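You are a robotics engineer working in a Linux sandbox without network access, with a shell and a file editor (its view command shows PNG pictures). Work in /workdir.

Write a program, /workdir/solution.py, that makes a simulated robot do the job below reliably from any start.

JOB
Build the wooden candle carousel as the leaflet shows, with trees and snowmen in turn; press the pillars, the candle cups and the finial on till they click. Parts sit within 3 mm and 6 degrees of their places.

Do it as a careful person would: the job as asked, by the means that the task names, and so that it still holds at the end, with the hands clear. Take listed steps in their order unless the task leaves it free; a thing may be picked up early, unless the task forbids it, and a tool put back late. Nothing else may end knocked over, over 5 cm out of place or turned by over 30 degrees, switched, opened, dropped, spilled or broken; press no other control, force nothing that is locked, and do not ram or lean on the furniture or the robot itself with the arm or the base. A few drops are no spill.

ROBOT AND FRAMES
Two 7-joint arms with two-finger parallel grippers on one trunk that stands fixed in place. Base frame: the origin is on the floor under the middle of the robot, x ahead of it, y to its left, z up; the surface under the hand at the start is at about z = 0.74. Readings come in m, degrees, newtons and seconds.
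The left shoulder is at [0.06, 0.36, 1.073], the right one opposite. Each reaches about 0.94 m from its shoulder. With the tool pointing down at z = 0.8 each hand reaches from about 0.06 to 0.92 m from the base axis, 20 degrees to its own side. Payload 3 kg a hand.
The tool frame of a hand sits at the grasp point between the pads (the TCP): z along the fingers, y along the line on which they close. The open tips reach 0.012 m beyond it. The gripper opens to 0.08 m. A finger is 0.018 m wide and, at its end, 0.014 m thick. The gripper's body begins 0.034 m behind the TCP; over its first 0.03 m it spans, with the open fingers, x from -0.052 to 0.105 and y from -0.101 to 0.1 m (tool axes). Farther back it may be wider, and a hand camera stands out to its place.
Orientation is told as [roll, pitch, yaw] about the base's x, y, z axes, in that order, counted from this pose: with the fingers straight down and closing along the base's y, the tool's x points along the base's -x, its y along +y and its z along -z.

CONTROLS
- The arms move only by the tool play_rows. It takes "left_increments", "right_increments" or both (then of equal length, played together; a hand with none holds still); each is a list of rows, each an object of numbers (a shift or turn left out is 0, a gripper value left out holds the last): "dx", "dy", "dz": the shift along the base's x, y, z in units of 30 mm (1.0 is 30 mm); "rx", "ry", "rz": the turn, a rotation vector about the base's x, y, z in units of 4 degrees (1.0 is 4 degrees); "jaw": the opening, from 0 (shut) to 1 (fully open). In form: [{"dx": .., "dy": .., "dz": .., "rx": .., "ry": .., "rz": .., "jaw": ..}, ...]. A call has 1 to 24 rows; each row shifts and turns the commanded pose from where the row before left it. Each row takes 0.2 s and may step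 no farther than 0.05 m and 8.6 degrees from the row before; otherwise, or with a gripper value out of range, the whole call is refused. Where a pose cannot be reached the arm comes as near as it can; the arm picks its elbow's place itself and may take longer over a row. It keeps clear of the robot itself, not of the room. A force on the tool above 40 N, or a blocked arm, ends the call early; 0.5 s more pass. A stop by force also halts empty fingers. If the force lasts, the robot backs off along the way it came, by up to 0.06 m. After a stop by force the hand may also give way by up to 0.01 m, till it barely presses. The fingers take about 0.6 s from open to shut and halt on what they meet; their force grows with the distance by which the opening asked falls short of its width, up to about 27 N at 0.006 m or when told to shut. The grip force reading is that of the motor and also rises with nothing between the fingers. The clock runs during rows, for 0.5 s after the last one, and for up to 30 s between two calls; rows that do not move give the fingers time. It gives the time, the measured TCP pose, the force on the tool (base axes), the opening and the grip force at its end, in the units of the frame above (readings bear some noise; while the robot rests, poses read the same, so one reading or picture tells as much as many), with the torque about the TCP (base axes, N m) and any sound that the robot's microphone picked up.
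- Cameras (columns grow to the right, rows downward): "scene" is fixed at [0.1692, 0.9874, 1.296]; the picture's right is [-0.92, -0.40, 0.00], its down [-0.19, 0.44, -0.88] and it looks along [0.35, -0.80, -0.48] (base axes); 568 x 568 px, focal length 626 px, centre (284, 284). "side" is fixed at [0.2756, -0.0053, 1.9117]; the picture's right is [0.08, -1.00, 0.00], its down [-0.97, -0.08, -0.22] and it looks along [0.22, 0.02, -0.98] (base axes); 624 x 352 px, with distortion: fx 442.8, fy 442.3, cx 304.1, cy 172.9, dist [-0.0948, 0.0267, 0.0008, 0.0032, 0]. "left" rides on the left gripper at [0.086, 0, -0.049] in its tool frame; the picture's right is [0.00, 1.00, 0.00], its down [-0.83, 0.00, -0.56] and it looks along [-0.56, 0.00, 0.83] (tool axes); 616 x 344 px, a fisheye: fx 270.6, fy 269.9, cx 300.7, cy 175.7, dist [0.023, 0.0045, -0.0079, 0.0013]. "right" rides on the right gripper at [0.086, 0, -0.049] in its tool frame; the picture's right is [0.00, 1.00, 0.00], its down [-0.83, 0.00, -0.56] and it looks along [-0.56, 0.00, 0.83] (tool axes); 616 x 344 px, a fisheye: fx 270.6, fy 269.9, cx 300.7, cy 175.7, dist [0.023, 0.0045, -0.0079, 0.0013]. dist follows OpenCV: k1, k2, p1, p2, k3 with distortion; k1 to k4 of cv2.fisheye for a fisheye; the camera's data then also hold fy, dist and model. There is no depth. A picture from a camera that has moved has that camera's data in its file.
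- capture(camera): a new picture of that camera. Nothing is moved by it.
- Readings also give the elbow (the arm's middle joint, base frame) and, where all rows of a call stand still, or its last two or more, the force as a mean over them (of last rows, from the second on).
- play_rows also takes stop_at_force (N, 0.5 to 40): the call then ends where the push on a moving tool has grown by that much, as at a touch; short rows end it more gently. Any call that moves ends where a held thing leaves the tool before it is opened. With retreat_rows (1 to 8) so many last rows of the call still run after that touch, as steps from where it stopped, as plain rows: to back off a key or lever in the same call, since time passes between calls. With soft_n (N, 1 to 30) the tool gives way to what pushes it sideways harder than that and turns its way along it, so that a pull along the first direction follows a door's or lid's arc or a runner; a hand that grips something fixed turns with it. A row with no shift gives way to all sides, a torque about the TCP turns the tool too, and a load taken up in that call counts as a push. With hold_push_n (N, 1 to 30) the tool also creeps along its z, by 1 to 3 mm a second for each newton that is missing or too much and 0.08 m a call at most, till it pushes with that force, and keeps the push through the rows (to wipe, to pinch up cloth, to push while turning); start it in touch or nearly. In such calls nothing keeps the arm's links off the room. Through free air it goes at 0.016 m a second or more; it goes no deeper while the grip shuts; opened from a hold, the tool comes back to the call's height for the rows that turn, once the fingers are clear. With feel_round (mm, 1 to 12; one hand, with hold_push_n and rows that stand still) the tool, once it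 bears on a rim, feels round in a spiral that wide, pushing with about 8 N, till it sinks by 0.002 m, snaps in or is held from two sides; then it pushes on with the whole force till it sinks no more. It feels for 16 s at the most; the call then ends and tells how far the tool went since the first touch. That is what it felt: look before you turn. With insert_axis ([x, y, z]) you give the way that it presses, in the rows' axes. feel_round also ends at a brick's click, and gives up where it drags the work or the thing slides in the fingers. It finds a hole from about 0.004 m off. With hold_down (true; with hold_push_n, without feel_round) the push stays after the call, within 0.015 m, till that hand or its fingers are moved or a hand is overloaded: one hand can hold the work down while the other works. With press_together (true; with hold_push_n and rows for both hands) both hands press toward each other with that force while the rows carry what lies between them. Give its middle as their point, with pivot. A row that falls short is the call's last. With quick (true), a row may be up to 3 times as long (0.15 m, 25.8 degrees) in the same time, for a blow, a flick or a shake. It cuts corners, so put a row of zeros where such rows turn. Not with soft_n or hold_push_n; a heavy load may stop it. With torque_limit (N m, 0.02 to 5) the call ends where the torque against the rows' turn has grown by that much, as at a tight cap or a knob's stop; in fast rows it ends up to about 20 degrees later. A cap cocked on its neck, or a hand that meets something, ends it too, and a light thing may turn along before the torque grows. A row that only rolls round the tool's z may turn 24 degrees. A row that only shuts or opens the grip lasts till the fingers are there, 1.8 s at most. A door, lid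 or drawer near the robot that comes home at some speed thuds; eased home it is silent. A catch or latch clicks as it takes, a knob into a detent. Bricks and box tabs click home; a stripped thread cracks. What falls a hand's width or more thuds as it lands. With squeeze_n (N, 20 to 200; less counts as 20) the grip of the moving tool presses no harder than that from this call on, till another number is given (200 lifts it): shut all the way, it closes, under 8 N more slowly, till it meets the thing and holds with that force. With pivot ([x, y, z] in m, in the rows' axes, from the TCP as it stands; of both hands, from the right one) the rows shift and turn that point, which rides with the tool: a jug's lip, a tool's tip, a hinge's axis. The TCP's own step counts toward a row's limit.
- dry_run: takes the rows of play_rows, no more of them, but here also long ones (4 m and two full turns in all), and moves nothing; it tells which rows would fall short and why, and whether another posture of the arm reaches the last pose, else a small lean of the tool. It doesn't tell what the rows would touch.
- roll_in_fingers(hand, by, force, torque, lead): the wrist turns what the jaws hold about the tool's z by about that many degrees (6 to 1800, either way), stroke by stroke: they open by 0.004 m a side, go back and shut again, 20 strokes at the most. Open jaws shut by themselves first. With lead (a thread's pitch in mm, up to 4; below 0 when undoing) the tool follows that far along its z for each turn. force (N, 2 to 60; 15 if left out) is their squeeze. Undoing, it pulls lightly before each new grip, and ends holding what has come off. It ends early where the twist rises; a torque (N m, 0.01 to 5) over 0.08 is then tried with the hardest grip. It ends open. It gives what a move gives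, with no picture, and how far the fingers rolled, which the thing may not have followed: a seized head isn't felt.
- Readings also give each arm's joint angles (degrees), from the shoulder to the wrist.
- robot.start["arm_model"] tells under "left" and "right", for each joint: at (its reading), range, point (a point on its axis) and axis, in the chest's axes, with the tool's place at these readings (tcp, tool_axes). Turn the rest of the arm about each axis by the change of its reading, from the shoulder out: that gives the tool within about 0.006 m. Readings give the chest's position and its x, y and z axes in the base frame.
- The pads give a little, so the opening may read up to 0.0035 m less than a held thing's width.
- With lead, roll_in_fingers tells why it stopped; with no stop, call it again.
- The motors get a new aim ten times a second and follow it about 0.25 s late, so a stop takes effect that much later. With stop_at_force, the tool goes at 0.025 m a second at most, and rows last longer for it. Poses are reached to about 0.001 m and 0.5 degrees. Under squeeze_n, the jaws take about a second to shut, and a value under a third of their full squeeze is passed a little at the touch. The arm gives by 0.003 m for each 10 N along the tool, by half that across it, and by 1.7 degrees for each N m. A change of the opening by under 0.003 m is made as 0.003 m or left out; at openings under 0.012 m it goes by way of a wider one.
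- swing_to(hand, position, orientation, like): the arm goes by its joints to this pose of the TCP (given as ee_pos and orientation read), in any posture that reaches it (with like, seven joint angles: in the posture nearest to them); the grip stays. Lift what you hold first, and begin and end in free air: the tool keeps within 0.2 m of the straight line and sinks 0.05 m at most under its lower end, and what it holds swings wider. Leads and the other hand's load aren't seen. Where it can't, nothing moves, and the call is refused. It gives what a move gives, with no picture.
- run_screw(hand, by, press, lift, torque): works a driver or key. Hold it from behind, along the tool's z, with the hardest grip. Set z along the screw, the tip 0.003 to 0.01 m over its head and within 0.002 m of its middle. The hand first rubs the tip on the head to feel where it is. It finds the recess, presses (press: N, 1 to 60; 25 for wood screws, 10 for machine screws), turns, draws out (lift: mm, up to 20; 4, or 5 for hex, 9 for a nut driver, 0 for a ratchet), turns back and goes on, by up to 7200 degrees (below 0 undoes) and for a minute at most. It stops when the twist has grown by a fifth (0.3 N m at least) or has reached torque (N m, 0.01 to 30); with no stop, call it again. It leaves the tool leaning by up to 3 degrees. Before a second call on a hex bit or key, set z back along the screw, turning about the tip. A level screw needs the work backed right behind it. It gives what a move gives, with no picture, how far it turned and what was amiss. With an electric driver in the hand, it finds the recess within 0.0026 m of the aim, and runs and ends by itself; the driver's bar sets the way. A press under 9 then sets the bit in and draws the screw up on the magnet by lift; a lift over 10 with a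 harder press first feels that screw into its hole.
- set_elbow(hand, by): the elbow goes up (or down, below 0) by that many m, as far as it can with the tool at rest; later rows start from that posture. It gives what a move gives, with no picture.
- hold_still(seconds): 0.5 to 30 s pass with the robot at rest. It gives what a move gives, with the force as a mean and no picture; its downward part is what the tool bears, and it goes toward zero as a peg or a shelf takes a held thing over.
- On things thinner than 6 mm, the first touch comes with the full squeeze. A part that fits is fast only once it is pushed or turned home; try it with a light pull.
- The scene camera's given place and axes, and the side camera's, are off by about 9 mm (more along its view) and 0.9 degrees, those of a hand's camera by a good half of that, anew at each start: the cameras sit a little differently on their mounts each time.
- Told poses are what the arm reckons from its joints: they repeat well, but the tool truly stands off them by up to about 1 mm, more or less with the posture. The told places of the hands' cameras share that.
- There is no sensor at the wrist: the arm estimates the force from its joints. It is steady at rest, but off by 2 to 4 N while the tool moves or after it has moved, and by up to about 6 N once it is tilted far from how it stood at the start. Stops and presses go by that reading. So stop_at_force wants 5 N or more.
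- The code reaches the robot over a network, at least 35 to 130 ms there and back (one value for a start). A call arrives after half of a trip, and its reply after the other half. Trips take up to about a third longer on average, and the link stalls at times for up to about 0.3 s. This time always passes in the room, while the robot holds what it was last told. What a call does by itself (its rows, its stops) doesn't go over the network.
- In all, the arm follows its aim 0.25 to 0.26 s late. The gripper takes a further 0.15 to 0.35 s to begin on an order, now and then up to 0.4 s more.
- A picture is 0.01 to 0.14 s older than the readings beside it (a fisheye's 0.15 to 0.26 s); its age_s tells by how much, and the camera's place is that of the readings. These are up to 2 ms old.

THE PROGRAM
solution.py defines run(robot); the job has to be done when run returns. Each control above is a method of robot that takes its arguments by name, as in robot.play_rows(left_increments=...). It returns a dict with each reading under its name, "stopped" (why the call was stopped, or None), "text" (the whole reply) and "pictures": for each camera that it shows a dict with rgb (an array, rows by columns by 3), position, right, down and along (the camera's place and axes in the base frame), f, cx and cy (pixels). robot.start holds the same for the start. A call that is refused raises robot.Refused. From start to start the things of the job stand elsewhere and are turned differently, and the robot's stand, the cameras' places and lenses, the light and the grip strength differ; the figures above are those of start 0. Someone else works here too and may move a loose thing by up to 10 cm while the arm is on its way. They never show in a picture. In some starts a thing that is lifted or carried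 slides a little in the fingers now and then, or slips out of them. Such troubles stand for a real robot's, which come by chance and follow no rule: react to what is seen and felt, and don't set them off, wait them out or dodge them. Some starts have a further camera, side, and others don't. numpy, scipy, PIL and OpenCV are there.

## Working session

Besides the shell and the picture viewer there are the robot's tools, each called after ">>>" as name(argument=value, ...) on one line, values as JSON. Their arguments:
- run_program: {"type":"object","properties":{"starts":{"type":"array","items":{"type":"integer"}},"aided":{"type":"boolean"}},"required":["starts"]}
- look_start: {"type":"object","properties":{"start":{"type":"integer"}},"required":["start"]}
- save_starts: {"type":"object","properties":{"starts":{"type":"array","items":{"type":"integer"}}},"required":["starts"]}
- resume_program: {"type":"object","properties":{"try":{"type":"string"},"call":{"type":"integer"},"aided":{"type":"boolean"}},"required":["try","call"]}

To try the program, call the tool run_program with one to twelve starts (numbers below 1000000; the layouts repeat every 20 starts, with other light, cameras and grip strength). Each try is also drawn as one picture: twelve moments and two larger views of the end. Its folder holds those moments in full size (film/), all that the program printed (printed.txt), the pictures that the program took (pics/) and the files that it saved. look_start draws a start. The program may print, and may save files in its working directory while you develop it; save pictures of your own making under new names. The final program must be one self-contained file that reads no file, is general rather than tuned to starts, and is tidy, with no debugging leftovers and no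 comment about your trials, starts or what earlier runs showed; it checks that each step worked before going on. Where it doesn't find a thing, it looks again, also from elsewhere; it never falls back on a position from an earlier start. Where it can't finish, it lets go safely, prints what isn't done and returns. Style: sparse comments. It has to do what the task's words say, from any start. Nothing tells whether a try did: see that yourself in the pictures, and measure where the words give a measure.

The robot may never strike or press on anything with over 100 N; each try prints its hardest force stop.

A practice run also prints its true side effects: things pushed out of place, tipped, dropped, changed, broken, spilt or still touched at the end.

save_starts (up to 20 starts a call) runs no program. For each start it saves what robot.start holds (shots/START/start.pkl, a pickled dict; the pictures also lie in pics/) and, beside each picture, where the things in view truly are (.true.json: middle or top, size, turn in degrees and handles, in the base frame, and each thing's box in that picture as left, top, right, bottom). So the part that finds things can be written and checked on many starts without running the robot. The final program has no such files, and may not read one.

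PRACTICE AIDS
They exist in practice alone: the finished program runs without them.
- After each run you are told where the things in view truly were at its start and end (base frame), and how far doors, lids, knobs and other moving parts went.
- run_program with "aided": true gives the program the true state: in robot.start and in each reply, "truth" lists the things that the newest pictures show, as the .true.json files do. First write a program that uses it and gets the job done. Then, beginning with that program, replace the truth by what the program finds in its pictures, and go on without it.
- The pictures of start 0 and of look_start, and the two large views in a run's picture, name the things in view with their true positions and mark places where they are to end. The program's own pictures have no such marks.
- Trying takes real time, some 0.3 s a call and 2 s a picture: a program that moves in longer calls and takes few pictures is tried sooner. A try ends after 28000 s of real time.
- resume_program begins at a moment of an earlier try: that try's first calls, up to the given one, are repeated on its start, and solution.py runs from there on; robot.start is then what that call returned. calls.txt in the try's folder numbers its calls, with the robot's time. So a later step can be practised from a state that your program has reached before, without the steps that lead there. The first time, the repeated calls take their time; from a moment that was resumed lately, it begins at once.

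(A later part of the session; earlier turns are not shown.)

>>> run_program(starts=[100,101,102,103,104,105])

```text
start 100: the program ran to its end; ended at 1408 s after 642 calls; force stops 0; side effects: none; picture: runs/008_start100/film.png
truly, at the start (base frame, m): carousel base middle [0.538, 0.014, 0.761], turned -95.0 degrees; carousel turntable middle [0.634, 0.27, 0.835], turned 33.0 degrees; wooden snowman middle [0.337, -0.073, 0.77], turned -56.0 degrees; red candle middle [0.524, -0.174, 0.779], turned -96.0 degrees; wooden fir tree middle [0.346, -0.311, 0.771], turned 138.0 degrees; red candle middle [0.518, -0.234, 0.779], turned -96.0 degrees; wooden snowman middle [0.685, -0.229, 0.77], turned 179.0 degrees; red candle middle [0.512, -0.293, 0.779], turned -96.0 degrees; wooden fir tree middle [0.686, -0.359, 0.771], turned 129.0 degrees; red candle middle [0.506, -0.353, 0.779], turned -96.0 degrees; carousel top frame middle [0.656, 0.484, 0.751], turned -122.0 degrees; carousel fan middle [0.402, 0.396, 0.757], turned 39.0 degrees; carousel pillar middle [0.587, -0.18, 0.81], turned -96.0 degrees; candle cup middle [0.332, -0.179, 0.754], turned 172.0 degrees; carousel pillar middle [0.581, -0.24, 0.81], turned -96.0 degrees; candle cup middle [0.447, -0.188, 0.754], turned 2.0 degrees
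truly, at the end (base frame, m): carousel base middle [0.538, 0.014, 0.761], turned -94.0 degrees; carousel turntable middle [0.538, 0.014, 0.86], turned 153.0 degrees; wooden snowman middle [0.51, 0.028, 0.804], turned 124.0 degrees; red candle middle [0.524, -0.174, 0.779], turned -96.0 degrees; wooden fir tree middle [0.523, -0.015, 0.805], turned -32.0 degrees; red candle middle [0.518, -0.234, 0.779], turned -96.0 degrees; wooden snowman middle [0.567, 0.0, 0.804], turned -179.0 degrees; red candle middle [0.512, -0.293, 0.779], turned -96.0 degrees; wooden fir tree middle [0.553, 0.042, 0.805], turned -111.0 degrees; red candle middle [0.506, -0.353, 0.779], turned -96.0 degrees; carousel top frame middle [0.656, 0.484, 0.751], turned -122.0 degrees; carousel fan middle [0.402, 0.396, 0.757], turned 39.0 degrees; carousel pillar middle [0.587, -0.18, 0.81], turned -96.0 degrees; candle cup middle [0.332, -0.179, 0.754], turned 172.0 degrees; carousel pillar middle [0.588, 0.057, 0.825], turned -96.0 degrees; candle cup middle [0.447, -0.188, 0.754], turned 2.0 degrees
the right arm stopped: stopped in row 23 (right hand): the held thing left the tool; the commanded pose is now the measured one; looking again
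the pillar does not sit in its place; looking again
the pillar is not where it was; looking again
the pillar is not where it was; looking again
the pillar is not where it was; looking again
the pillar is not where it was; looking again
not found: pillar; looking again
the pillar is not where it was; looking again
not found: pillar; looking again
the pillar is not where it was; looking again
Not done: pillar, cup, candle, frame, fan, finial

start 101: the program ran to its end; ended at 1008 s after 570 calls; force stops 0; side effects: none; picture: runs/008_start101/film.png
truly, at the start (base frame, m): carousel base middle [0.622, 0.134, 0.761], turned -95.0 degrees; carousel turntable middle [0.717, 0.369, 0.835], turned -119.0 degrees; wooden snowman middle [0.469, 0.221, 0.77], turned 20.0 degrees; red candle middle [0.583, -0.041, 0.779], turned -84.0 degrees; wooden fir tree middle [0.462, -0.287, 0.771], turned 155.0 degrees; red candle middle [0.59, -0.101, 0.779], turned -84.0 degrees; wooden snowman middle [0.453, 0.008, 0.77], turned 153.0 degrees; red candle middle [0.596, -0.16, 0.779], turned -84.0 degrees; wooden fir tree middle [0.733, -0.332, 0.771], turned -59.0 degrees; red candle middle [0.603, -0.22, 0.779], turned -84.0 degrees; carousel top frame middle [0.872, 0.556, 0.751], turned 33.0 degrees; carousel fan middle [0.482, 0.405, 0.757], turned -168.0 degrees; carousel pillar middle [0.647, -0.034, 0.81], turned -84.0 degrees; candle cup middle [0.549, -0.288, 0.754], turned -161.0 degrees; carousel pillar middle [0.653, -0.094, 0.81], turned -84.0 degrees; candle cup middle [0.429, -0.354, 0.754], turned -112.0 degrees
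truly, at the end (base frame, m): carousel base middle [0.628, 0.137, 0.761], turned -99.0 degrees; carousel turntable middle [0.628, 0.136, 0.86], turned -82.0 degrees; wooden snowman middle [0.66, 0.141, 0.804], turned 4.0 degrees; red candle middle [0.541, 0.15, 0.81], turned -108.0 degrees; wooden fir tree middle [0.624, 0.168, 0.805], turned -167.0 degrees; red candle middle [0.716, 0.123, 0.81], turned -84.0 degrees; wooden snowman middle [0.597, 0.132, 0.804], turned 42.0 degrees; red candle middle [0.642, 0.224, 0.81], turned -84.0 degrees; wooden fir tree middle [0.633, 0.105, 0.805], turned -21.0 degrees; red candle middle [0.615, 0.049, 0.81], turned -96.0 degrees; carousel top frame middle [0.628, 0.137, 0.888], turned -9.0 degrees; carousel fan middle [0.628, 0.136, 0.929], turned -168.0 degrees; carousel pillar middle [0.589, 0.19, 0.825], turned -85.0 degrees; candle cup middle [0.541, 0.15, 0.776], turned 93.0 degrees; carousel pillar middle [0.682, 0.176, 0.825], turned -86.0 degrees; candle cup middle [0.642, 0.224, 0.776], turned -129.0 degrees
The carousel is built.

start 102: the program ran to its end; ended at 972 s after 537 calls; force stops 0; side effects: none; picture: runs/008_start102/film.png
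truly, at the start (base frame, m): carousel base middle [0.603, 0.183, 0.761], turned 4.0 degrees; carousel turntable middle [0.652, 0.387, 0.835], turned -171.0 degrees; wooden snowman middle [0.413, 0.149, 0.77], turned 173.0 degrees; red candle middle [0.578, -0.01, 0.779], turned -90.0 degrees; wooden fir tree middle [0.525, -0.033, 0.771], turned 3.0 degrees; red candle middle [0.578, -0.07, 0.779], turned -90.0 degrees; wooden snowman middle [0.469, -0.193, 0.77], turned 156.0 degrees; red candle middle [0.578, -0.13, 0.779], turned -90.0 degrees; wooden fir tree middle [0.468, -0.13, 0.771], turned 85.0 degrees; red candle middle [0.578, -0.19, 0.779], turned -90.0 degrees; carousel top frame middle [0.761, 0.559, 0.751], turned -93.0 degrees; carousel fan middle [0.435, 0.583, 0.757], turned 147.0 degrees; carousel pillar middle [0.642, -0.01, 0.81], turned -90.0 degrees; candle cup middle [0.428, 0.059, 0.754], turned -174.0 degrees; carousel pillar middle [0.642, -0.07, 0.81], turned -90.0 degrees; candle cup middle [0.459, -0.002, 0.754], turned 151.0 degrees
truly, at the end (base frame, m): carousel base middle [0.603, 0.184, 0.761], turned 3.0 degrees; carousel turntable middle [0.602, 0.184, 0.86], turned -170.0 degrees; wooden snowman middle [0.596, 0.216, 0.804], turned -151.0 degrees; red candle middle [0.514, 0.179, 0.81], turned -102.0 degrees; wooden fir tree middle [0.633, 0.19, 0.805], turned -80.0 degrees; red candle middle [0.608, 0.096, 0.81], turned -90.0 degrees; wooden snowman middle [0.608, 0.153, 0.804], turned 132.0 degrees; red candle middle [0.69, 0.19, 0.81], turned -90.0 degrees; wooden fir tree middle [0.571, 0.178, 0.805], turned -35.0 degrees; red candle middle [0.598, 0.272, 0.81], turned -90.0 degrees; carousel top frame middle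 [0.602, 0.184, 0.888], turned -176.0 degrees; carousel fan middle [0.603, 0.184, 0.929], turned 147.0 degrees; carousel pillar middle [0.652, 0.14, 0.825], turned -90.0 degrees; candle cup middle [0.69, 0.189, 0.776], turned -171.0 degrees; carousel pillar middle [0.646, 0.233, 0.825], turned -91.0 degrees; candle cup middle [0.608, 0.096, 0.776], turned 115.0 degrees
The carousel is built.

start 103: the program ran to its end; ended at 983 s after 550 calls; force stops 2, the hardest at 41 N; side effects: none; picture: runs/008_start103/film.png
truly, at the start (base frame, m): carousel base middle [0.612, 0.144, 0.761], turned 83.0 degrees; carousel turntable middle [0.64, 0.328, 0.835], turned -87.0 degrees; wooden snowman middle [0.483, -0.35, 0.77], turned -59.0 degrees; red candle middle [0.573, -0.038, 0.779], turned -89.0 degrees; wooden fir tree middle [0.781, -0.087, 0.771], turned -36.0 degrees; red candle middle [0.574, -0.098, 0.779], turned -89.0 degrees; wooden snowman middle [0.366, 0.142, 0.77], turned 61.0 degrees; red candle middle [0.575, -0.158, 0.779], turned -89.0 degrees; wooden fir tree middle [0.734, -0.237, 0.771], turned 107.0 degrees; red candle middle [0.577, -0.218, 0.779], turned -89.0 degrees; carousel top frame middle [0.749, 0.535, 0.751], turned 50.0 degrees; carousel fan middle [0.449, 0.564, 0.757], turned -108.0 degrees; carousel pillar middle [0.637, -0.037, 0.81], turned -89.0 degrees; candle cup middle [0.451, -0.08, 0.754], turned 36.0 degrees; carousel pillar middle [0.638, -0.097, 0.81], turned -89.0 degrees; candle cup middle [0.435, -0.221, 0.754], turned 104.0 degrees
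truly, at the end (base frame, m): carousel base middle [0.613, 0.146, 0.761], turned 83.0 degrees; carousel turntable middle [0.612, 0.146, 0.86], turned 70.0 degrees; wooden snowman middle [0.642, 0.135, 0.804], turned 16.0 degrees; red candle middle [0.525, 0.156, 0.81], turned -77.0 degrees; wooden fir tree middle [0.623, 0.176, 0.805], turned 136.0 degrees; red candle middle [0.7, 0.135, 0.81], turned -89.0 degrees; wooden snowman middle [0.582, 0.157, 0.804], turned -151.0 degrees; red candle middle [0.624, 0.233, 0.81], turned -89.0 degrees; wooden fir tree middle [0.601, 0.116, 0.805], turned 82.0 degrees; red candle middle [0.602, 0.058, 0.81], turned -113.0 degrees; carousel top frame middle [0.613, 0.146, 0.888], turned -7.0 degrees; carousel fan middle [0.612, 0.146, 0.929], turned -106.0 degrees; carousel pillar middle [0.572, 0.197, 0.825], turned -90.0 degrees; candle cup middle [0.525, 0.156, 0.776], turned -106.0 degrees; carousel pillar middle [0.665, 0.186, 0.825], turned -90.0 degrees; candle cup middle [0.623, 0.233, 0.776], turned 117.0 degrees
The carousel is built.

start 104: the program ran to its end; ended at 973 s after 536 calls; force stops 0; side effects: none; picture: runs/008_start104/film.png
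truly, at the start (base frame, m): carousel base middle [0.602, 0.12, 0.761], turned -79.0 degrees; carousel turntable middle [0.668, 0.372, 0.835], turned -91.0 degrees; wooden snowman middle [0.377, -0.073, 0.77], turned -15.0 degrees; red candle middle [0.57, -0.072, 0.779], turned -88.0 degrees; wooden fir tree middle [0.403, -0.161, 0.771], turned 178.0 degrees; red candle middle [0.572, -0.132, 0.779], turned -88.0 degrees; wooden snowman middle [0.37, -0.249, 0.77], turned 178.0 degrees; red candle middle [0.574, -0.192, 0.779], turned -88.0 degrees; wooden fir tree middle [0.372, -0.34, 0.771], turned 126.0 degrees; red candle middle [0.576, -0.252, 0.779], turned -88.0 degrees; carousel top frame middle [0.777, 0.512, 0.751], turned 103.0 degrees; carousel fan middle [0.494, 0.509, 0.757], turned -95.0 degrees; carousel pillar middle [0.634, -0.07, 0.81], turned -88.0 degrees; candle cup middle [0.706, -0.136, 0.754], turned 47.0 degrees; carousel pillar middle [0.636, -0.13, 0.81], turned -88.0 degrees; candle cup middle [0.497, -0.17, 0.754], turned 134.0 degrees
truly, at the end (base frame, m): carousel base middle [0.606, 0.123, 0.761], turned -81.0 degrees; carousel turntable middle [0.606, 0.122, 0.86], turned 150.0 degrees; wooden snowman middle [0.591, 0.095, 0.804], turned -159.0 degrees; red candle middle [0.519, 0.109, 0.81], turned -172.0 degrees; wooden fir tree middle [0.634, 0.107, 0.805], turned 93.0 degrees; red candle middle [0.693, 0.136, 0.81], turned -76.0 degrees; wooden snowman middle [0.622, 0.15, 0.804], turned 176.0 degrees; red candle middle [0.592, 0.21, 0.81], turned -86.0 degrees; wooden fir tree middle [0.579, 0.138, 0.805], turned -17.0 degrees; red candle middle [0.62, 0.035, 0.81], turned -101.0 degrees; carousel top frame middle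 [0.606, 0.123, 0.888], turned 9.0 degrees; carousel fan middle [0.607, 0.122, 0.929], turned -88.0 degrees; carousel pillar middle [0.553, 0.161, 0.825], turned -88.0 degrees; candle cup middle [0.519, 0.109, 0.776], turned 48.0 degrees; carousel pillar middle [0.645, 0.176, 0.825], turned -90.0 degrees; candle cup middle [0.592, 0.209, 0.776], turned 61.0 degrees
The carousel is built.

start 105: the program ran to its end; ended at 1217 s after 646 calls; force stops 0; side effects: none; picture: runs/008_start105/film.png
truly, at the start (base frame, m): carousel base middle [0.462, 0.222, 0.761], turned -79.0 degrees; carousel turntable middle [0.617, 0.432, 0.835], turned 78.0 degrees; wooden snowman middle [0.36, -0.086, 0.77], turned 102.0 degrees; red candle middle [0.528, -0.005, 0.779], turned -86.0 degrees; wooden fir tree middle [0.406, 0.032, 0.771], turned -162.0 degrees; red candle middle [0.532, -0.065, 0.779], turned -86.0 degrees; wooden snowman middle [0.392, -0.025, 0.77], turned -149.0 degrees; red candle middle [0.537, -0.125, 0.779], turned -86.0 degrees; wooden fir tree middle [0.469, 0.006, 0.771], turned 48.0 degrees; red candle middle [0.541, -0.185, 0.779], turned -86.0 degrees; carousel top frame middle [0.697, 0.624, 0.751], turned 11.0 degrees; carousel fan middle [0.381, 0.588, 0.757], turned 21.0 degrees; carousel pillar middle [0.592, -0.001, 0.81], turned -86.0 degrees; candle cup middle [0.332, 0.043, 0.754], turned -9.0 degrees; carousel pillar middle [0.596, -0.061, 0.81], turned -86.0 degrees; candle cup middle [0.449, -0.197, 0.754], turned 61.0 degrees
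truly, at the end (base frame, m): carousel base middle [0.463, 0.223, 0.761], turned -80.0 degrees; carousel turntable middle [0.463, 0.223, 0.86], turned -148.0 degrees; wooden snowman middle [0.445, 0.25, 0.804], turned -87.0 degrees; red candle middle [0.376, 0.208, 0.81], turned -50.0 degrees; wooden fir tree middle [0.435, 0.206, 0.805], turned 46.0 degrees; red candle middle [0.478, 0.136, 0.81], turned -110.0 degrees; wooden snowman middle [0.48, 0.195, 0.804], turned 116.0 degrees; red candle middle [0.55, 0.237, 0.81], turned -86.0 degrees; wooden fir tree middle [0.49, 0.24, 0.805], turned 36.0 degrees; red candle middle [0.449, 0.31, 0.81], turned -86.0 degrees; carousel top frame middle [0.463, 0.222, 0.888], turned -81.0 degrees; carousel fan middle [0.463, 0.222, 0.929], turned 21.0 degrees; carousel pillar middle [0.501, 0.277, 0.825], turned -88.0 degrees; candle cup middle [0.55, 0.237, 0.776], turned -11.0 degrees; carousel pillar middle [0.517, 0.185, 0.825], turned -88.0 degrees; candle cup middle [0.478, 0.136, 0.776], turned 15.0 degrees
the cup was missed; looking again
the left arm stopped: stopped in row 6 (left hand): the held thing left the tool; the commanded pose is now the measured one; looking again
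The carousel is built.
```

```bash
cd /workdir && ls && wc -l src/*.py && ls runs 2>/dev/null | tail -20; cat lg.py
```

```text
_all.py
build.py
cal7.pkl
cal7_left.npy
cal7_right.npy
cam.py
colsamples.pkl
crop.py
dev.py
devnote.py
lg.py
m1.py
m2.py
m3.py
m4.py
mont.py
mounts6.pkl
off.py
pics
runs
shots
solution.py
src
start0
sv.py
t1.py
t10.py
t11.py
t12.py
t13.py
t14.py
t2.py
t3.py
t4.py
t5.py
t6.py
t7.py
t8.py
t9.py
tr.py
v
world100.pkl
world101.pkl
world102.pkl
world103.pkl
world104.pkl
world105.pkl
world106.pkl
world107.pkl
world108.pkl
world109.pkl
xlib.py
   42 src/a_head.py
  287 src/b_shapes.py
  296 src/c_vision.py
  287 src/d_arm.py
  168 src/e_plan.py
  574 src/f_job.py
 1654 total
004_start7
005_start7
006_start100
006_start101
006_start102
006_start103
006_start104
006_start105
006_start106
006_start107
006_start108
006_start109
007_start104
007_start109
008_start100
008_start101
008_start102
008_start103
008_start104
008_start105
import sys,re,glob
def brief(f,t0=0,t1=1e9):
    out=[]; cur=''
    for l in open(f):
        w=l.split(); t=float(w[0]); tag=w[1]
        if not t0<=t<=t1: continue
        if tag=='move':
            m=re.search(r'cost (\S+) (\w)\w+ <(\w+) (\S+) (\S+).*?\|\S+ (\S+) (\S+)\].*\|\S+ (\S+) (\S+)\]',l)
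            out.append(cur); cur='%d %s %s c%s p%.0f/%.0f:'%(t,m[2],m[3],m[1],float(m[6]),float(m[8]))
        elif tag=='at': cur+=' at'+w[3] if float(w[3])<.65 else ''
        elif tag=='held':
            cur+=' h'+w[3][1:] if float(w[3])<.7 else ''
        elif tag=='slid': cur+=' SLID'+re.sub(r'(\.\d)\d',r'\1',' '.join(w[2:]))
        elif tag=='turn' and w[2]!='options' and abs(float(w[2]))>2.5: cur+=' turn'+w[2]
        elif tag in('elbow','swing'): cur+=' '+' '.join(w[1:])[:150]
        elif tag=='track': cur+=' t'+w[2][1:] if float(w[2])<.65 else ''
        elif tag=='pushed': cur+=' P%.1f'%float(w[7][:-1])
        elif tag=='check': cur+=' C'+re.sub(r'(\.\d)\d',r'\1',' '.join(w[3:-1]))
        elif tag=='picture': cur+=' #'+w[2] if ' #' not in cur else ''
        elif tag=='play':
            if 'snap' in l or 'thud' in l or 'click' in l: cur+=' !'+re.search(r'(snap|thud|click)',l)[1]+(re.search(r"force': (\d+)",l) or ['',''])[1]
            elif re.search(r"\] \S.*[a-z]{4}",l[l.index(' q '):]) and 'the force on the tool changed' not in l: cur+=' !'+l[l.index(' q '):].split(']',1)[1].strip()[:60]
        elif tag=='dry' and 'ok' not in w: cur+=' D('+(re.search(r'\(row \d+: ([^;)]*)',l) or ['','?'])[1][:32]+')'
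        elif tag in('TROUBLE','press'): cur+=' '+' '.join(w[1:])
    out.append(cur); return '\n'.join(out)
if __name__=='__main__':
    for f in sorted(glob.glob('/workdir/runs/'+sys.argv[1]+'*/log.txt')): print(f.split('/')[-2]); print(re.sub(r'( D\([^)]*\))\1+',r'\1+',brief(f,*map(float,sys.argv[2:]))))
```

```bash
cd /workdir && cat src/f_job.py
```

```text
# ---------------------------------------------------------------- the job

STEPS = [('turntable',), ('tree', 'snowman'), ('pillar',), ('cup',), ('candle',), ('frame',), ('fan',), ('finial',)]
SEARCH_ORDER = ('base', 'leaflet', 'rack', 'turntable', 'fan', 'frame', 'pillar', 'cup', 'candle', 'tree', 'snowman', 'finial')
TURNING = ('turntable', 'tree', 'snowman', 'fan', 'finial')
WHOLE_TABLE = ((0.2, -0.62), (1.0, 0.8))
# Camera x, y, yaw and pitch for the views over the table.
OUTLOOKS = {
    'left': [(0.35, 0.55, 0, 15), (0.62, 0.58, -80, 5), (0.58, 0.38, 0, 25), (0.58, 0.15, 70, 15), (0.36, 0.2, 0, 10)],
    'right': [(0.35, -0.38, 0, 10), (0.62, -0.42, 80, 5), (0.58, -0.2, 0, 25), (0.6, -0.02, -70, 15), (0.36, -0.08, 0, 10)],
}
# Sideways tries (mm, ahead and across the hand) for a part that doesn't go on.
FEELS = [(0, 0), (1.2, 0), (-1.2, 0), (0, 1.2), (0, -1.2), (2.4, 0), (-2.4, 0), (1.5, 1.4), (-1.5, -1.4), (1.5, -1.4),
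         (-1.5, 1.4), (3.6, 0), (-3.6, 0)]
PRESS = 30


def seats_on(things, kind):
    """Where parts of that kind belong on what is built so far, taken or not."""
    built = [t for t in things if t.seated]
    parent = {'candle': 'cup', 'tree': 'turntable', 'snowman': 'turntable', 'fan': 'turntable', 'finial': 'fan'}
    points = {'turntable': [(0, 0, BASE_TOP + 3)], 'pillar': ring(PILLAR_RING, BASE_TOP, 4, 45),
              'cup': ring(CUP_RING, BASE_TOP, 4), 'candle': [(0, 0, 15)], 'frame': [(0, 0, BASE_TOP + SHOULDER)],
              'fan': [(0, 0, 147)], 'finial': [(0, 0, 34.2)]}.get(kind, ring(FIGURE_RING, DISC_TOP, 4))
    seats = [Thing(kind, p, t.rot @ spin(45)) for t in built if t.kind == parent.get(kind, 'base')
             for p in t.world(np.array(points) * MM)]
    if kind in ('tree', 'snowman'):
        figures = [t for t in built if t.kind in ('tree', 'snowman')]
        seats = [s for s in seats if all((0.02 < apart(s.pos, f.pos) < 0.055) == (f.kind != kind) for f in figures)]
    return seats


def turned(things, degrees):
    """The things with the turntable and its load turned."""
    axis = next(t for t in things if t.kind == 'turntable').pos
    copies = [t.copy() if t.seated and t.kind in TURNING else t for t in things]
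    for copy, thing in zip(copies, things):
        if copy is not thing:
            copy.move(0, spin(degrees), axis)
            copy.seated, copy.fast = True, thing.fast
    return copies


class Job:
    def __init__(self, robot):
        self.arms = [Arm(robot, 'left'), Arm(robot, 'right')]
        self.table = 0.741
        self.things, self.refuted = [], []
        self.area = None

    # What is where

    def one(self, kind):
        return next(t for t in self.things if t.kind == kind)

    def loose(self, kinds):
        return [t for t in self.things if t.kind in kinds and not t.seated]

    def free_seats(self, kinds, things=None):
        things = things or self.things
        return [s for kind in kinds for s in seats_on(things, kind)
                if not any(t.seated and t.kind == kind and apart(t.pos, s.pos) < 0.01 for t in things)]

    def undone(self, kinds):
        done = [t for t in self.things if t.kind in kinds and t.seated and (t.fast or not PARTS[t.kind].clicks)]
        return sum(SHAPES[kind].count for kind in kinds) - len(done)

    # Getting about

    def make_way(self, arm):
        for other in self.arms:
            if other is not arm and apart(other.pose, other.park) > 0.02:
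                self.park(other)
        arm.raise_elbow()
        if arm.swivel > 50 and not arm.held:
            self.park(arm)

    def travel(self, arm, pose, jaw=None, pace=0.04):
        self.make_way(arm)
        self.go(arm, pose, jaw, pace)

    def go(self, arm, pose, jaw=None, pace=0.04):
        route = arm.route(arm.pose, pose, Relief(self.things, self.table), max(arm.width, jaw or 0), arm.held)
        if route is None:
            raise Trouble(f'the {arm.side} arm finds no way')
        arm.move(route, pace, jaw=jaw, settle=2)
        arm.raise_elbow()

    def park(self, arm):
        arm.raise_elbow()
        self.go(arm, arm.park)
        if arm.swivel > 30:
            arm.untwist()

    def look(self, arm):
        return arm.look(self.table)

    def close_views(self, arm, target, count, distance):
        """Views of the target from several sides."""
        relief, views = Relief(self.things, self.table), []
        middle = arm.azimuth(np.r_[target, 0, 0, 0][None])[0] - 45 * arm.sign
        for k, yaw in enumerate(middle + np.linspace(-115, 115, count)):
            poses = grid_of_poses((-10, 25, 10, 34) if k % 2 else (25, 10, -10, 34), [yaw])
            axes = tool_axes(poses)
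            poses[:, :3] = target - axes @ (CAMERA + CAMERA_LOOKS * distance)
            points = poses[:, None, :3] + np.vstack([BODY_POINTS, finger_points(0.06)]) @ axes.transpose(0, 2, 1)
            poses[:, 2] += np.maximum(relief.lift(points, 16) + 0.025, 0)
            for pose in poses[arm.ease(poses, relief) > 25][:1]:
                self.travel(arm, pose, 0.06)
                views.append(self.look(arm))
        return views

    # Finding things

    def survey(self, attempt=0):
        """Looks over the whole table, from other places at each attempt, and finds everything afresh."""
        views = {}
        shift = heading(140 * attempt) * 0.04 * bool(attempt)
        for arm in sorted(self.arms, key=lambda a: -apart(a.pose, a.park)):
            views[arm] = []
            for x, y, yaw, pitch in OUTLOOKS[arm.side]:
                self.travel(arm, camera_pose(shift * (x > 0.4, 1, 0) + (x, y, 1.15), yaw, pitch), 0.08)
                views[arm].append(self.look(arm))
            if not arm.mount.known:
                self.place_camera(arm, views[arm])
        self.locate(sum(views.values(), []))

    def place_camera(self, arm, views):
        places = grid(0.008).reshape(-1, 3) + UP * self.table
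        base = Thing('base', places[likeness(views, SHAPES['base'], places, EYE).argmax()])
        refine(views, [base], (10, 10, 2, 0, 0, 0), (12, 8, 5, 3, 2), mount=arm.mount)
        arm.mount.known = True
        for view in views:
            view.mask_fingers()
        best_yaw(views, base)
        share = refine(views, [base], (3, 3, 2, 0, 0, 2), (3, 2, 1.5), mount=arm.mount)
        note('place_camera', arm.side, share, base, arm.mount.error / MM)
        if share < 0.5:
            arm.mount = Mount()
            raise Trouble('the base is not in sight')

    def calibrate(self):
        """Fits each hand camera's true place to close views of the base."""
        base, levels = self.one('base'), []
        for arm in self.arms[::-1]:
            views = self.close_views(arm, base.pos + UP * 0.02, 5, 0.2)
            before = arm.mount.error.copy()
            share = refine(views, [base], (3, 3, 2, 0, 0, 2), (7, 5, 3, 2, 1.5, 1.5),
                           [t for t in self.things if t is not base], mount=arm.mount)
            note('calibrate', arm.side, len(views), share, base, arm.mount.error / MM)
            if share < 0.6:
                arm.mount.error = before
                raise Trouble('the base is not where it was')
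            levels.append(base.pos[2])
        self.table = float(np.mean(levels))
        self.area = cv2.convexHull(np.float32([t.middle[:2] for t in self.things if t.kind != 'leaflet']))

    def guesses(self, views, kind, found):
        """Lists of poses to try for a kind, the likeliest first."""
        spec = PARTS.get(kind)
        known = [t.copy() for t in self.things if t.kind == kind and not (t.seated and spec)]
        yield known
        if kind in ('pillar', 'candle'):
            for slot in [p for t in found if t.kind == 'rack' for p in t.world(RACK_SLOTS)]:
                places = slot + grid(2 * MM, (-0.012, -0.012), (0.013, 0.013)).reshape(-1, 3)
                known.append(Thing(kind, places[likeness(views, SHAPES[kind], places, EYE).argmax()]))
            yield known[-len(RACK_SLOTS):]
        rests = spec.rests if spec else []
        for rest in (rests, [(0, 0)]) if kind == 'finial' else ([(0, 0)], rests):
            yield [t for _, t in candidates(views, kind, self.table, rest, WHOLE_TABLE)]
        for under, level in (('base', BASE_TOP), ('turntable', DISC_TOP), ('rack', 7), ('frame', 7)) if spec else ():
            for t in found:
                if t.kind == under:
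                    area = t.pos[:2] - t.shape.radius, t.pos[:2] + t.shape.radius
                    yield [t for _, t in candidates(views, kind, t.pos[2] + level * MM, [(0, 0)] + rests, area)]

    def find(self, views, kind, found, built):
        pool, chosen, count = [], [], SHAPES[kind].count
        others = found + [t for t in built if t.kind != kind and t not in found]
        for seat in [t for t in built if t.kind == kind] + (seats_on(found, kind) if kind in PARTS else []):
            fitted = seat.copy()
            score = confirm(views, fitted, others, 2)
            if seat.seated or score > 0.5 and apart(fitted.pos, seat.pos) < 2.5 * MM:
                pool.append((score + 0.3 * seat.seated, seat))
                seat.seated = True
        for guesses in self.guesses(views, kind, found):
            for thing in guesses:
                if not overlaps(thing, [t for t in others if t.kind != 'rack' or kind not in ('pillar', 'candle')]):
                    score = confirm(views, thing, others, 5)
                    doubts = sum(t.kind == kind and apart(t.middle, thing.middle) < 0.008 and t.axis @ thing.axis > 0.9
                                 for t in self.refuted)
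                    pool.append((score - 0.15 * doubts, thing))
            chosen = []
            for score, thing in sorted(pool, key=lambda p: -p[0] - p[1].seated * 0.1):
                if len(chosen) < count and not any(apart(thing.middle, t.middle) < 1.4 * t.shape.radius for _, t in chosen):
                    chosen.append((score, thing))
            if len(chosen) == count and chosen[-1][0] > (0.8 if kind == 'finial' else 0.55):
                break
        note('found', kind, [x for c in chosen for x in c])
        return [thing for score, thing in chosen if score > 0.25]

    def locate(self, views):
        found = self.find(views, 'base', [], [])
        if not found:
            raise Trouble('the base is not in sight')
        base = found[0]
        base.seated = True
        built = [t for t in self.things if t.seated and t.kind != 'base']
        if built:
            old = self.one('base')
            base.rot = spin(old.yaw + wrap(base.yaw - old.yaw, 90))
            for thing in built:
                thing.move(base.pos - old.pos, base.rot @ old.rot.T, old.pos)
            self.find_turn(views, built, self.likely_turns(views, built))
        for kind in SEARCH_ORDER[1:]:
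            found += self.find(views, kind, found, built)
        self.things = found
        missing = [kind for kind in SEARCH_ORDER if sum(t.kind == kind for t in found) < SHAPES[kind].count]
        if missing:
            raise Trouble('not found: ' + ', '.join(missing))

    def find_turn(self, views, things, angles, others=()):
        """Finds how far the turntable has turned, trying each of the angles."""
        rotor = [t for t in things if t.seated and t.kind in TURNING]
        others = [t for t in things if t not in rotor] + list(others)
        fits = []
        for angle in angles:
            copies = turned(rotor, angle)
            share = refine(views, [t for t in copies if t.kind != 'fan'], (0.6, 0.6, 0.3, 0, 0, 4), (5, 3, 2, 1.5), others)
            fits.append((share - 0.03 * bool(angle), copies[0]))
        best, old = max(fits, key=lambda f: f[0])[1], rotor[0].copy()
        note('turn', wrap(best.yaw - old.yaw), [f[0] for f in fits], best)
        for thing in rotor:
            thing.move(best.pos - old.pos, best.rot @ old.rot.T, old.pos)

    def likely_turns(self, views, built):
        table = built[0]
        figures = [t for t in built if t.kind in ('tree', 'snowman')]
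        bare = table.copy()
        best_yaw(views, bare)
        angles = np.arange(0, 360, 8)
        scores = [sum(likeness(views, f.shape, table.pos + (f.pos - table.pos) @ spin(a).T[None], EYE)[0] for f in figures)
                  for a in angles]
        return [0, wrap(bare.yaw - table.yaw, 90)] + list(angles[np.argsort(scores)[-3:]]) * bool(figures)

    def track(self, views, held=()):
        """Fits the carousel to close views."""
        built = [t for t in self.things if t.seated]
        others = [t for t in self.things if not t.seated] + list(held)
        share = refine(views, built, (2, 2, 0.5, 0, 0, 1), (6, 4, 2.5, 1.5, 1.5), others)
        note('track', share, built[0])
        if share < 0.35:
            raise Trouble('the carousel is not where it was')

    def see_held(self, arm, view):
        """Checks how the part sits in the fingers, and follows it if it has slid."""
        part, across = arm.holding(), view.tool[:, 1]
        axes = np.c_[np.cross(across, part.axis), across, part.axis]
        spins = 3 * bool(part.shape.period)
        end_on = part.kind == 'finial' and abs(part.axis @ unit(view.tcp - view.eye)) > 0.95

        def fit(spread, reaches, up=0, lean=0, twist=0):
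            thing = part.copy()
            thing.move(part.axis * up * MM, turn(across * np.radians(lean)) @ turn(part.axis * np.radians(twist)), view.tcp)
            share = refine([view], [thing], spread, reaches, (), view.tcp, axes)
            return share - 0.3 * np.linalg.norm(thing.axis - part.axis), thing

        share, thing = fit((0.4, 0.3, 0.3, 0.4, 0.5, spins), (4, 2.5, 1.5, 1.5))
        note('held', part.kind, share, axes.T @ (thing.pos - part.pos) / MM)
        if share < 0.88:
            starts = itertools.product((0, -6), (0, -10, 10, -22, 22), (0, -15, 15) if part.kind == 'fan' else (0,))
            best, slid = max((fit((1.5, 0.4, 2, 1, 0.5 if end_on else 4, spins), (12, 8, 5, 3, 2, 1.5), *start)
                              for start in starts), key=lambda f: f[0])
            if best > share + 0.08:
                note('slid', best, axes.T @ (slid.world(part.local(view.tcp)) - view.tcp) / MM, axes.T @ Rotation.from_matrix(slid.rot @ part.rot.T).as_rotvec(degrees=True))
                share, thing = best, slid
        if share < 0.3:
            raise Trouble(f'the {part.kind} is not in the fingers as it should be')
        arm.held = in_tool(thing, arm.measured)

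    # Handling parts

    def take(self, move):
        arm, part, spec = move.arm, move.part, PARTS[move.part.kind]
        self.travel(arm, raised(move.pick, 0.06), spec.opening * MM)
        before, others = part.copy(), [t for t in self.things if t is not part]
        view = self.look(arm)
        score = confirm([view], part, others)
        if abs(part.axis[2]) < 0.97:
            reverse = before.copy()
            reverse.move(0, spin(180), before.middle)
            if confirm([view], reverse, others) > score + 0.05:
                part.pos, part.rot = reverse.pos, reverse.rot
                note('TROUBLE', 'reversed')
                return False
        note('at pick', score, before, part)
        if score < 0.3 or apart(before.middle, part.middle) > 7 * MM:
            self.refuted.append(before)
            raise Trouble(f'the {part.kind} is not where it was')
        pick = move.pick.copy()
        if part.kind == 'frame':
            pick[5] += wrap(part.yaw - before.yaw)
        elif abs(part.axis[2]) < 0.97:
            pick[5] += wrap(bearing(part.axis) - bearing(before.axis))
        pick = min(pick_poses(part, self.table, pick[None]), key=lambda p: np.linalg.norm(p - pick))
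        arm.move([at_height(pick, arm.pose[2]), raised(pick, 0.012)], 0.012)
        pick[:2] += (arm.pose - arm.measured)[:2]
        arm.move(pick, 0.003, stop_at_force=8)
        arm.jaws(0)
        if arm.width < 0.002:
            raise Trouble(f'the {part.kind} was missed')
        arm.held = in_tool(part, arm.measured)
        arm.held.pos[1] -= (arm.held.pos - arm.held.axis * (arm.held.pos @ arm.held.axis))[1]
        self.things.remove(part)
        arm.move(raised(arm.pose, 0.02), 0.007, settle=1)
        self.see_held(arm, self.look(arm))
        return True

    def let_go(self, arm):
        part = arm.holding()
        arm.held = None
        self.things.append(part)
        arm.jaws(PARTS[part.kind].opening * MM)
        arm.move(raised(arm.pose, 0.06), 0.015, settle=1)
        return part

    def set_down(self, arm, goal, place):
        poses = place_poses(arm.held, goal, [place[5]])
        poses[:, 5] = place[5] + wrap(poses[:, 5] - place[5])
        place = poses[np.abs(poses[:, 5] - place[5]).argmin()]
        self.travel(arm, raised(place, 0.02), pace=0.03)
        arm.follow(raised(place, -0.001), 0.002, stop_at_force=6)
        self.let_go(arm)

    def aim(self, arm, seat, yaw, height):
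        """The pose that holds the part at that height over its seat."""
        seat.pos = min(seats_on(self.things, seat.kind), key=lambda s: apart(s.pos, seat.pos)).pos
        if seat.kind == 'frame':
            seat.rot = self.one('base').rot @ spin(45)
        return raised(place_poses(arm.held, seat, [yaw])[0], height)

    def fit(self, arm, seat, yaw):
        """Puts the held part on its seat."""
        spec, views = PARTS[seat.kind], []
        depth = spec.depth * MM
        self.travel(arm, self.aim(arm, seat, yaw, depth + HOVER), pace=0.03)
        for height in (depth + 5 * MM, depth + 2 * MM):
            views.append(self.look(arm))
            self.see_held(arm, views[-1])
            self.track(views[-1:], [arm.holding()])
            if seat.kind in ('tree', 'snowman'):
                self.find_turn(views[-1:], self.things, (0, -9, 9), [arm.holding()])
            pose = self.aim(arm, seat, yaw, height)
            pose[:2] += (arm.holding(arm.pose).pos - arm.holding().pos)[:2]
            arm.move([at_height(pose, arm.pose[2]), pose], 0.008, settle=2)
            note('aimed', seat, (arm.holding().pos - seat.pos) / MM)
        arm.clicked = False
        for ahead, across in FEELS:
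            pose = self.aim(arm, seat, yaw, -MM)
            pose[:3] += spin(yaw) @ (ahead, across, 0) * MM
            pose[:2] += (arm.holding(arm.pose).pos - arm.holding().pos)[:2] * (not ahead and not across)
            arm.follow([at_height(pose, arm.pose[2]), pose], 1.5 * MM, stop_at_force=10)
            gap = arm.holding().pos[2] - seat.pos[2]
            note('pushed', seat.kind, ahead, across, (arm.holding().pos - seat.pos) / MM)
            if gap < (4 if spec.clicks else 2) * MM:
                break
            arm.move(raised(arm.pose, 2 * MM), 0.002)
        else:
            raise Trouble(f'the {seat.kind} does not go on')
        if spec.clicks:
            self.push_home(arm)
        part = self.let_go(arm)
        self.check_seat(arm, part, seat)

    def push_home(self, arm):
        for force in (18, PRESS):
            if not arm.clicked:
                arm.follow(raised(arm.pose, -(3 + 0.35 * force) * MM), 0.8 * MM, stop_at_force=force)
        if arm.follow(arm.measured) is None:
            note('pressed', arm.clicked)

    def check_seat(self, arm, part, seat):
        view = self.look(arm)
        self.track([view])
        if part.kind in ('tree', 'snowman'):
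            self.find_turn([view], self.things, (0, -9, 9, -18, 18))
        self.things.remove(part)
        seat.pos = min(seats_on(self.things, seat.kind), key=lambda s: apart(s.pos, seat.pos)).pos
        part.pos, part.rot = seat.pos.copy(), spin(part.yaw)
        fitted = part.copy()
        share = refine([view], [fitted], (0.7, 0.7, 3, 2, 2, 3 * bool(part.shape.period)), (5, 3, 2, 1.5), self.things)
        note('check', part.kind, share, (fitted.pos - seat.pos) / MM, fitted.tip, arm.clicked)
        self.things.append(part)
        if share < 0.3 or np.linalg.norm(fitted.pos - seat.pos) > 4 * MM:
            part.pos, part.rot = fitted.pos, fitted.rot
            raise Trouble(f'the {part.kind} does not sit in its place')
        part.seated, part.fast = True, arm.clicked
        if part.shape.period:
            part.rot = spin(fitted.yaw)

    def reach_for(self, poses, opening, without):
        """The arm and pose, of those given, that suit best."""
        planner = Planner(self.arms, [t for t in self.things if t not in without], self.table)
        options = [(cost + 2 * apart(arm.pose, pose), arm, pose)
                   for arm, rated in planner.rate(poses, opening, planner.relief).items() for cost, pose in zip(*rated)]
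        if not options:
            raise Trouble('no arm reaches it')
        return min(options, key=lambda o: o[0])[1:]

    def press(self, part):
        """Presses a part home with the tips of the shut fingers."""
        poses = grid_of_poses((0,), YAWS)
        poses[:, :3] = part.pos + UP * (part.shape.height + 12 * MM)
        arm, pose = self.reach_for(poses, 0, [part])
        self.travel(arm, raised(pose, 0.04), 0.0)
        before = part.pos.copy()
        self.track([self.look(arm)])
        pose[:3] += part.pos - before
        arm.clicked = False
        arm.move([at_height(pose, arm.pose[2]), raised(pose, 0.008)], 0.008)
        arm.follow(raised(pose, -0.002), 1.5 * MM, stop_at_force=8)
        self.push_home(arm)
        gap = arm.measured[2] - pose[2]
        arm.move(raised(pose, 0.06), 0.015)
        note('press', part, gap / MM, arm.clicked)
        if not arm.clicked and gap > MM:
            raise Trouble(f'the {part.kind} does not click')
        part.fast = True

    def turn_table(self, angle):
        """Turns the turntable by its spindle."""
        table = self.one('turntable')
        poses = grid_of_poses((0,), YAWS)
        poses[:, :3] = table.pos + UP * PARTS['turntable'].heights[0] * MM
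        relief = Relief([t for t in self.things if t is not table], self.table)
        options = []
        for arm in self.arms:
            for pose in arm.unwind(poses):
                sweep = pose + np.outer(np.linspace(0, angle, 7), np.eye(6)[5])
                if relief.room(sweep, 0.03).min() > 4:
                    options.append((min(arm.ease(sweep, relief).min(), 70) - 50 * apart(arm.pose, pose), arm, sweep))
        _, arm, sweep = max(options, key=lambda o: o[0])
        self.travel(arm, raised(sweep[0], 0.05), 0.03)
        before = table.pos.copy()
        self.track([self.look(arm)])
        sweep[:, :3] += table.pos - before
        arm.move([at_height(sweep[0], arm.pose[2]), sweep[0]], 0.012)
        arm.jaws(0)
        arm.move(sweep, 0.02, settle=1)
        arm.jaws(0.03)
        self.things = turned(self.things, angle)
        arm.move(raised(arm.pose, 0.05), 0.015, settle=2)
        view = self.look(arm)
        self.track([view])
        self.find_turn([view], self.things, range(-36, 37, 9))

    # Choosing and doing the next move

    def first_reachable(self, moves):
        for move in moves[:10]:
            arm, spec = move.arm, PARTS[move.part.kind]
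            others = Relief([t for t in self.things if t is not move.part], self.table)
            self.make_way(arm)
            there = arm.route(arm.pose, move.pick, others, spec.opening * MM)
            carry = arm.route(move.pick, raised(move.place, spec.depth * MM + HOVER), others, spec.opening * MM,
                              in_tool(move.part, move.pick))
            if there is not None and carry is not None and arm.can_follow(there, np.vstack([carry, move.place])):
                return move
        return None

    def advance(self, kinds):
        unpressed = [t for t in self.things if t.kind in kinds and t.seated and PARTS[t.kind].clicks and not t.fast]
        if unpressed:
            return self.press(unpressed[0])
        parts, seats = self.loose(kinds), self.free_seats(kinds)
        if not parts or not seats:
            raise Trouble('a part is missing')
        planner = Planner(self.arms, self.things, self.table)
        moves = planner.direct(parts, seats)
        cost = moves[0].cost if moves else 99
        if cost > 4 and kinds[0] in ('tree', 'cup', 'candle'):
            options = []
            for angle in range(-160, 181, 20) if kinds[0] == 'tree' else (-40, -20, 20, 40):
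                planner.suppose(turned(self.things, angle))
                options += [(m.cost + 1.5 + abs(angle) / 180, angle)
                            for m in planner.direct(parts, self.free_seats(kinds, planner.things))[:1]]
            note('turn options', cost, sorted(options)[:3])
            if options and min(options)[0] < cost:
                self.turn_table(min(options)[1])
            seats = self.free_seats(kinds)
            planner = Planner(self.arms, self.things, self.table)
            moves = planner.direct(parts, seats)
        move = self.first_reachable(moves)
        if move is None or move.cost > 5:
            ends = seats
            if kinds[0] == 'tree':
                planner = Planner(self.arms, [t for t in self.things if not (t.seated and t.kind in kinds)], self.table)
                ends = [Thing(kind, p) for kind in kinds for p in self.one('turntable').world(ring(FIGURE_RING, DISC_TOP) * MM)]
            relays = [m for part in ([move.part] if move else parts) for m in planner.relays(part, ends, self.area)]
            relay = self.first_reachable(sorted(relays, key=lambda m: m.cost))
            if relay is not None and (move is None or relay.cost + 2.5 < move.cost):
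                move = relay
        if move is None:
            raise Trouble(f'no way to move the {parts[0].kind}')
        note('move', move)
        if not self.take(move):
            return
        if move.goal in seats:
            self.fit(move.arm, move.goal, move.place[5])
        else:
            self.set_down(move.arm, move.goal, move.place)

    def free_hand(self, arm):
        """Sets down on a free spot whatever the hand still holds, and lifts the hand."""
        arm.pose = arm.measured
        if arm.held and arm.width > 0.002:
            arm.move(raised(arm.pose, 0.02), 0.005)
            planner, kind = Planner([arm], self.things, self.table), arm.held.kind
            options = []
            for spot in planner.free_spots(kind, self.area, arm.pose, 5):
                for rest, yaw in [((0, 0), 0)] + list(itertools.product(PARTS[kind].rests, range(0, 360, 45))):
                    goal = resting(kind, spot, self.table, rest, yaw)
                    rated = planner.rate(place_poses(arm.held, goal), PARTS[kind].opening * MM, planner.relief)
                    options += [(cost + goal.tip / 20 + abs(pose[5] - arm.pose[5]) / 200, goal, pose)
                                for cost, pose in zip(*rated.get(arm, ((), ())))]
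            if options:
                self.set_down(arm, *min(options, key=lambda o: o[0])[1:])
        arm.held = None
        if arm.width < 0.024:
            arm.jaws(0.03)
        arm.follow(at_height(arm.pose, max(arm.pose[2], self.table + 0.26)), 0.02)

    def build(self):
        for arm in self.arms:
            arm.follow(at_height(arm.pose, max(arm.pose[2], TRAVEL_HEIGHT)))
        setbacks, in_a_row, lost = 0, 0, True
        note('resume', self)
        while setbacks < 25 and in_a_row < 5:
            try:
                if lost:
                    for arm in self.arms:
                        self.free_hand(arm)
                    self.survey(in_a_row and in_a_row - 1)
                    lost = False
                if self.area is None:
                    self.calibrate()
                kinds = next((kinds for kinds in STEPS if self.undone(kinds)), None)
                if kinds is None:
                    return
                note('state', self)
                left = self.undone(kinds)
                self.advance(kinds)
                if self.undone(kinds) < left:
                    in_a_row = 0
                else:
                    setbacks += 0.5
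            except Trouble as trouble:
                print(f'{trouble}; looking again')
                note('TROUBLE', trouble)
                setbacks, in_a_row, lost = setbacks + 1, in_a_row + 1, True


def run(robot):
    job = Job(robot)
    note("job", job)
    job.build()
    for arm in job.arms:
        try:
            job.free_hand(arm)
            job.park(arm)
        except Trouble as trouble:
            print(trouble)
    left = [' and '.join(kinds) for kinds in STEPS if job.undone(kinds)]
    print('Not done: ' + ', '.join(left) if left else 'The carousel is built.')
```

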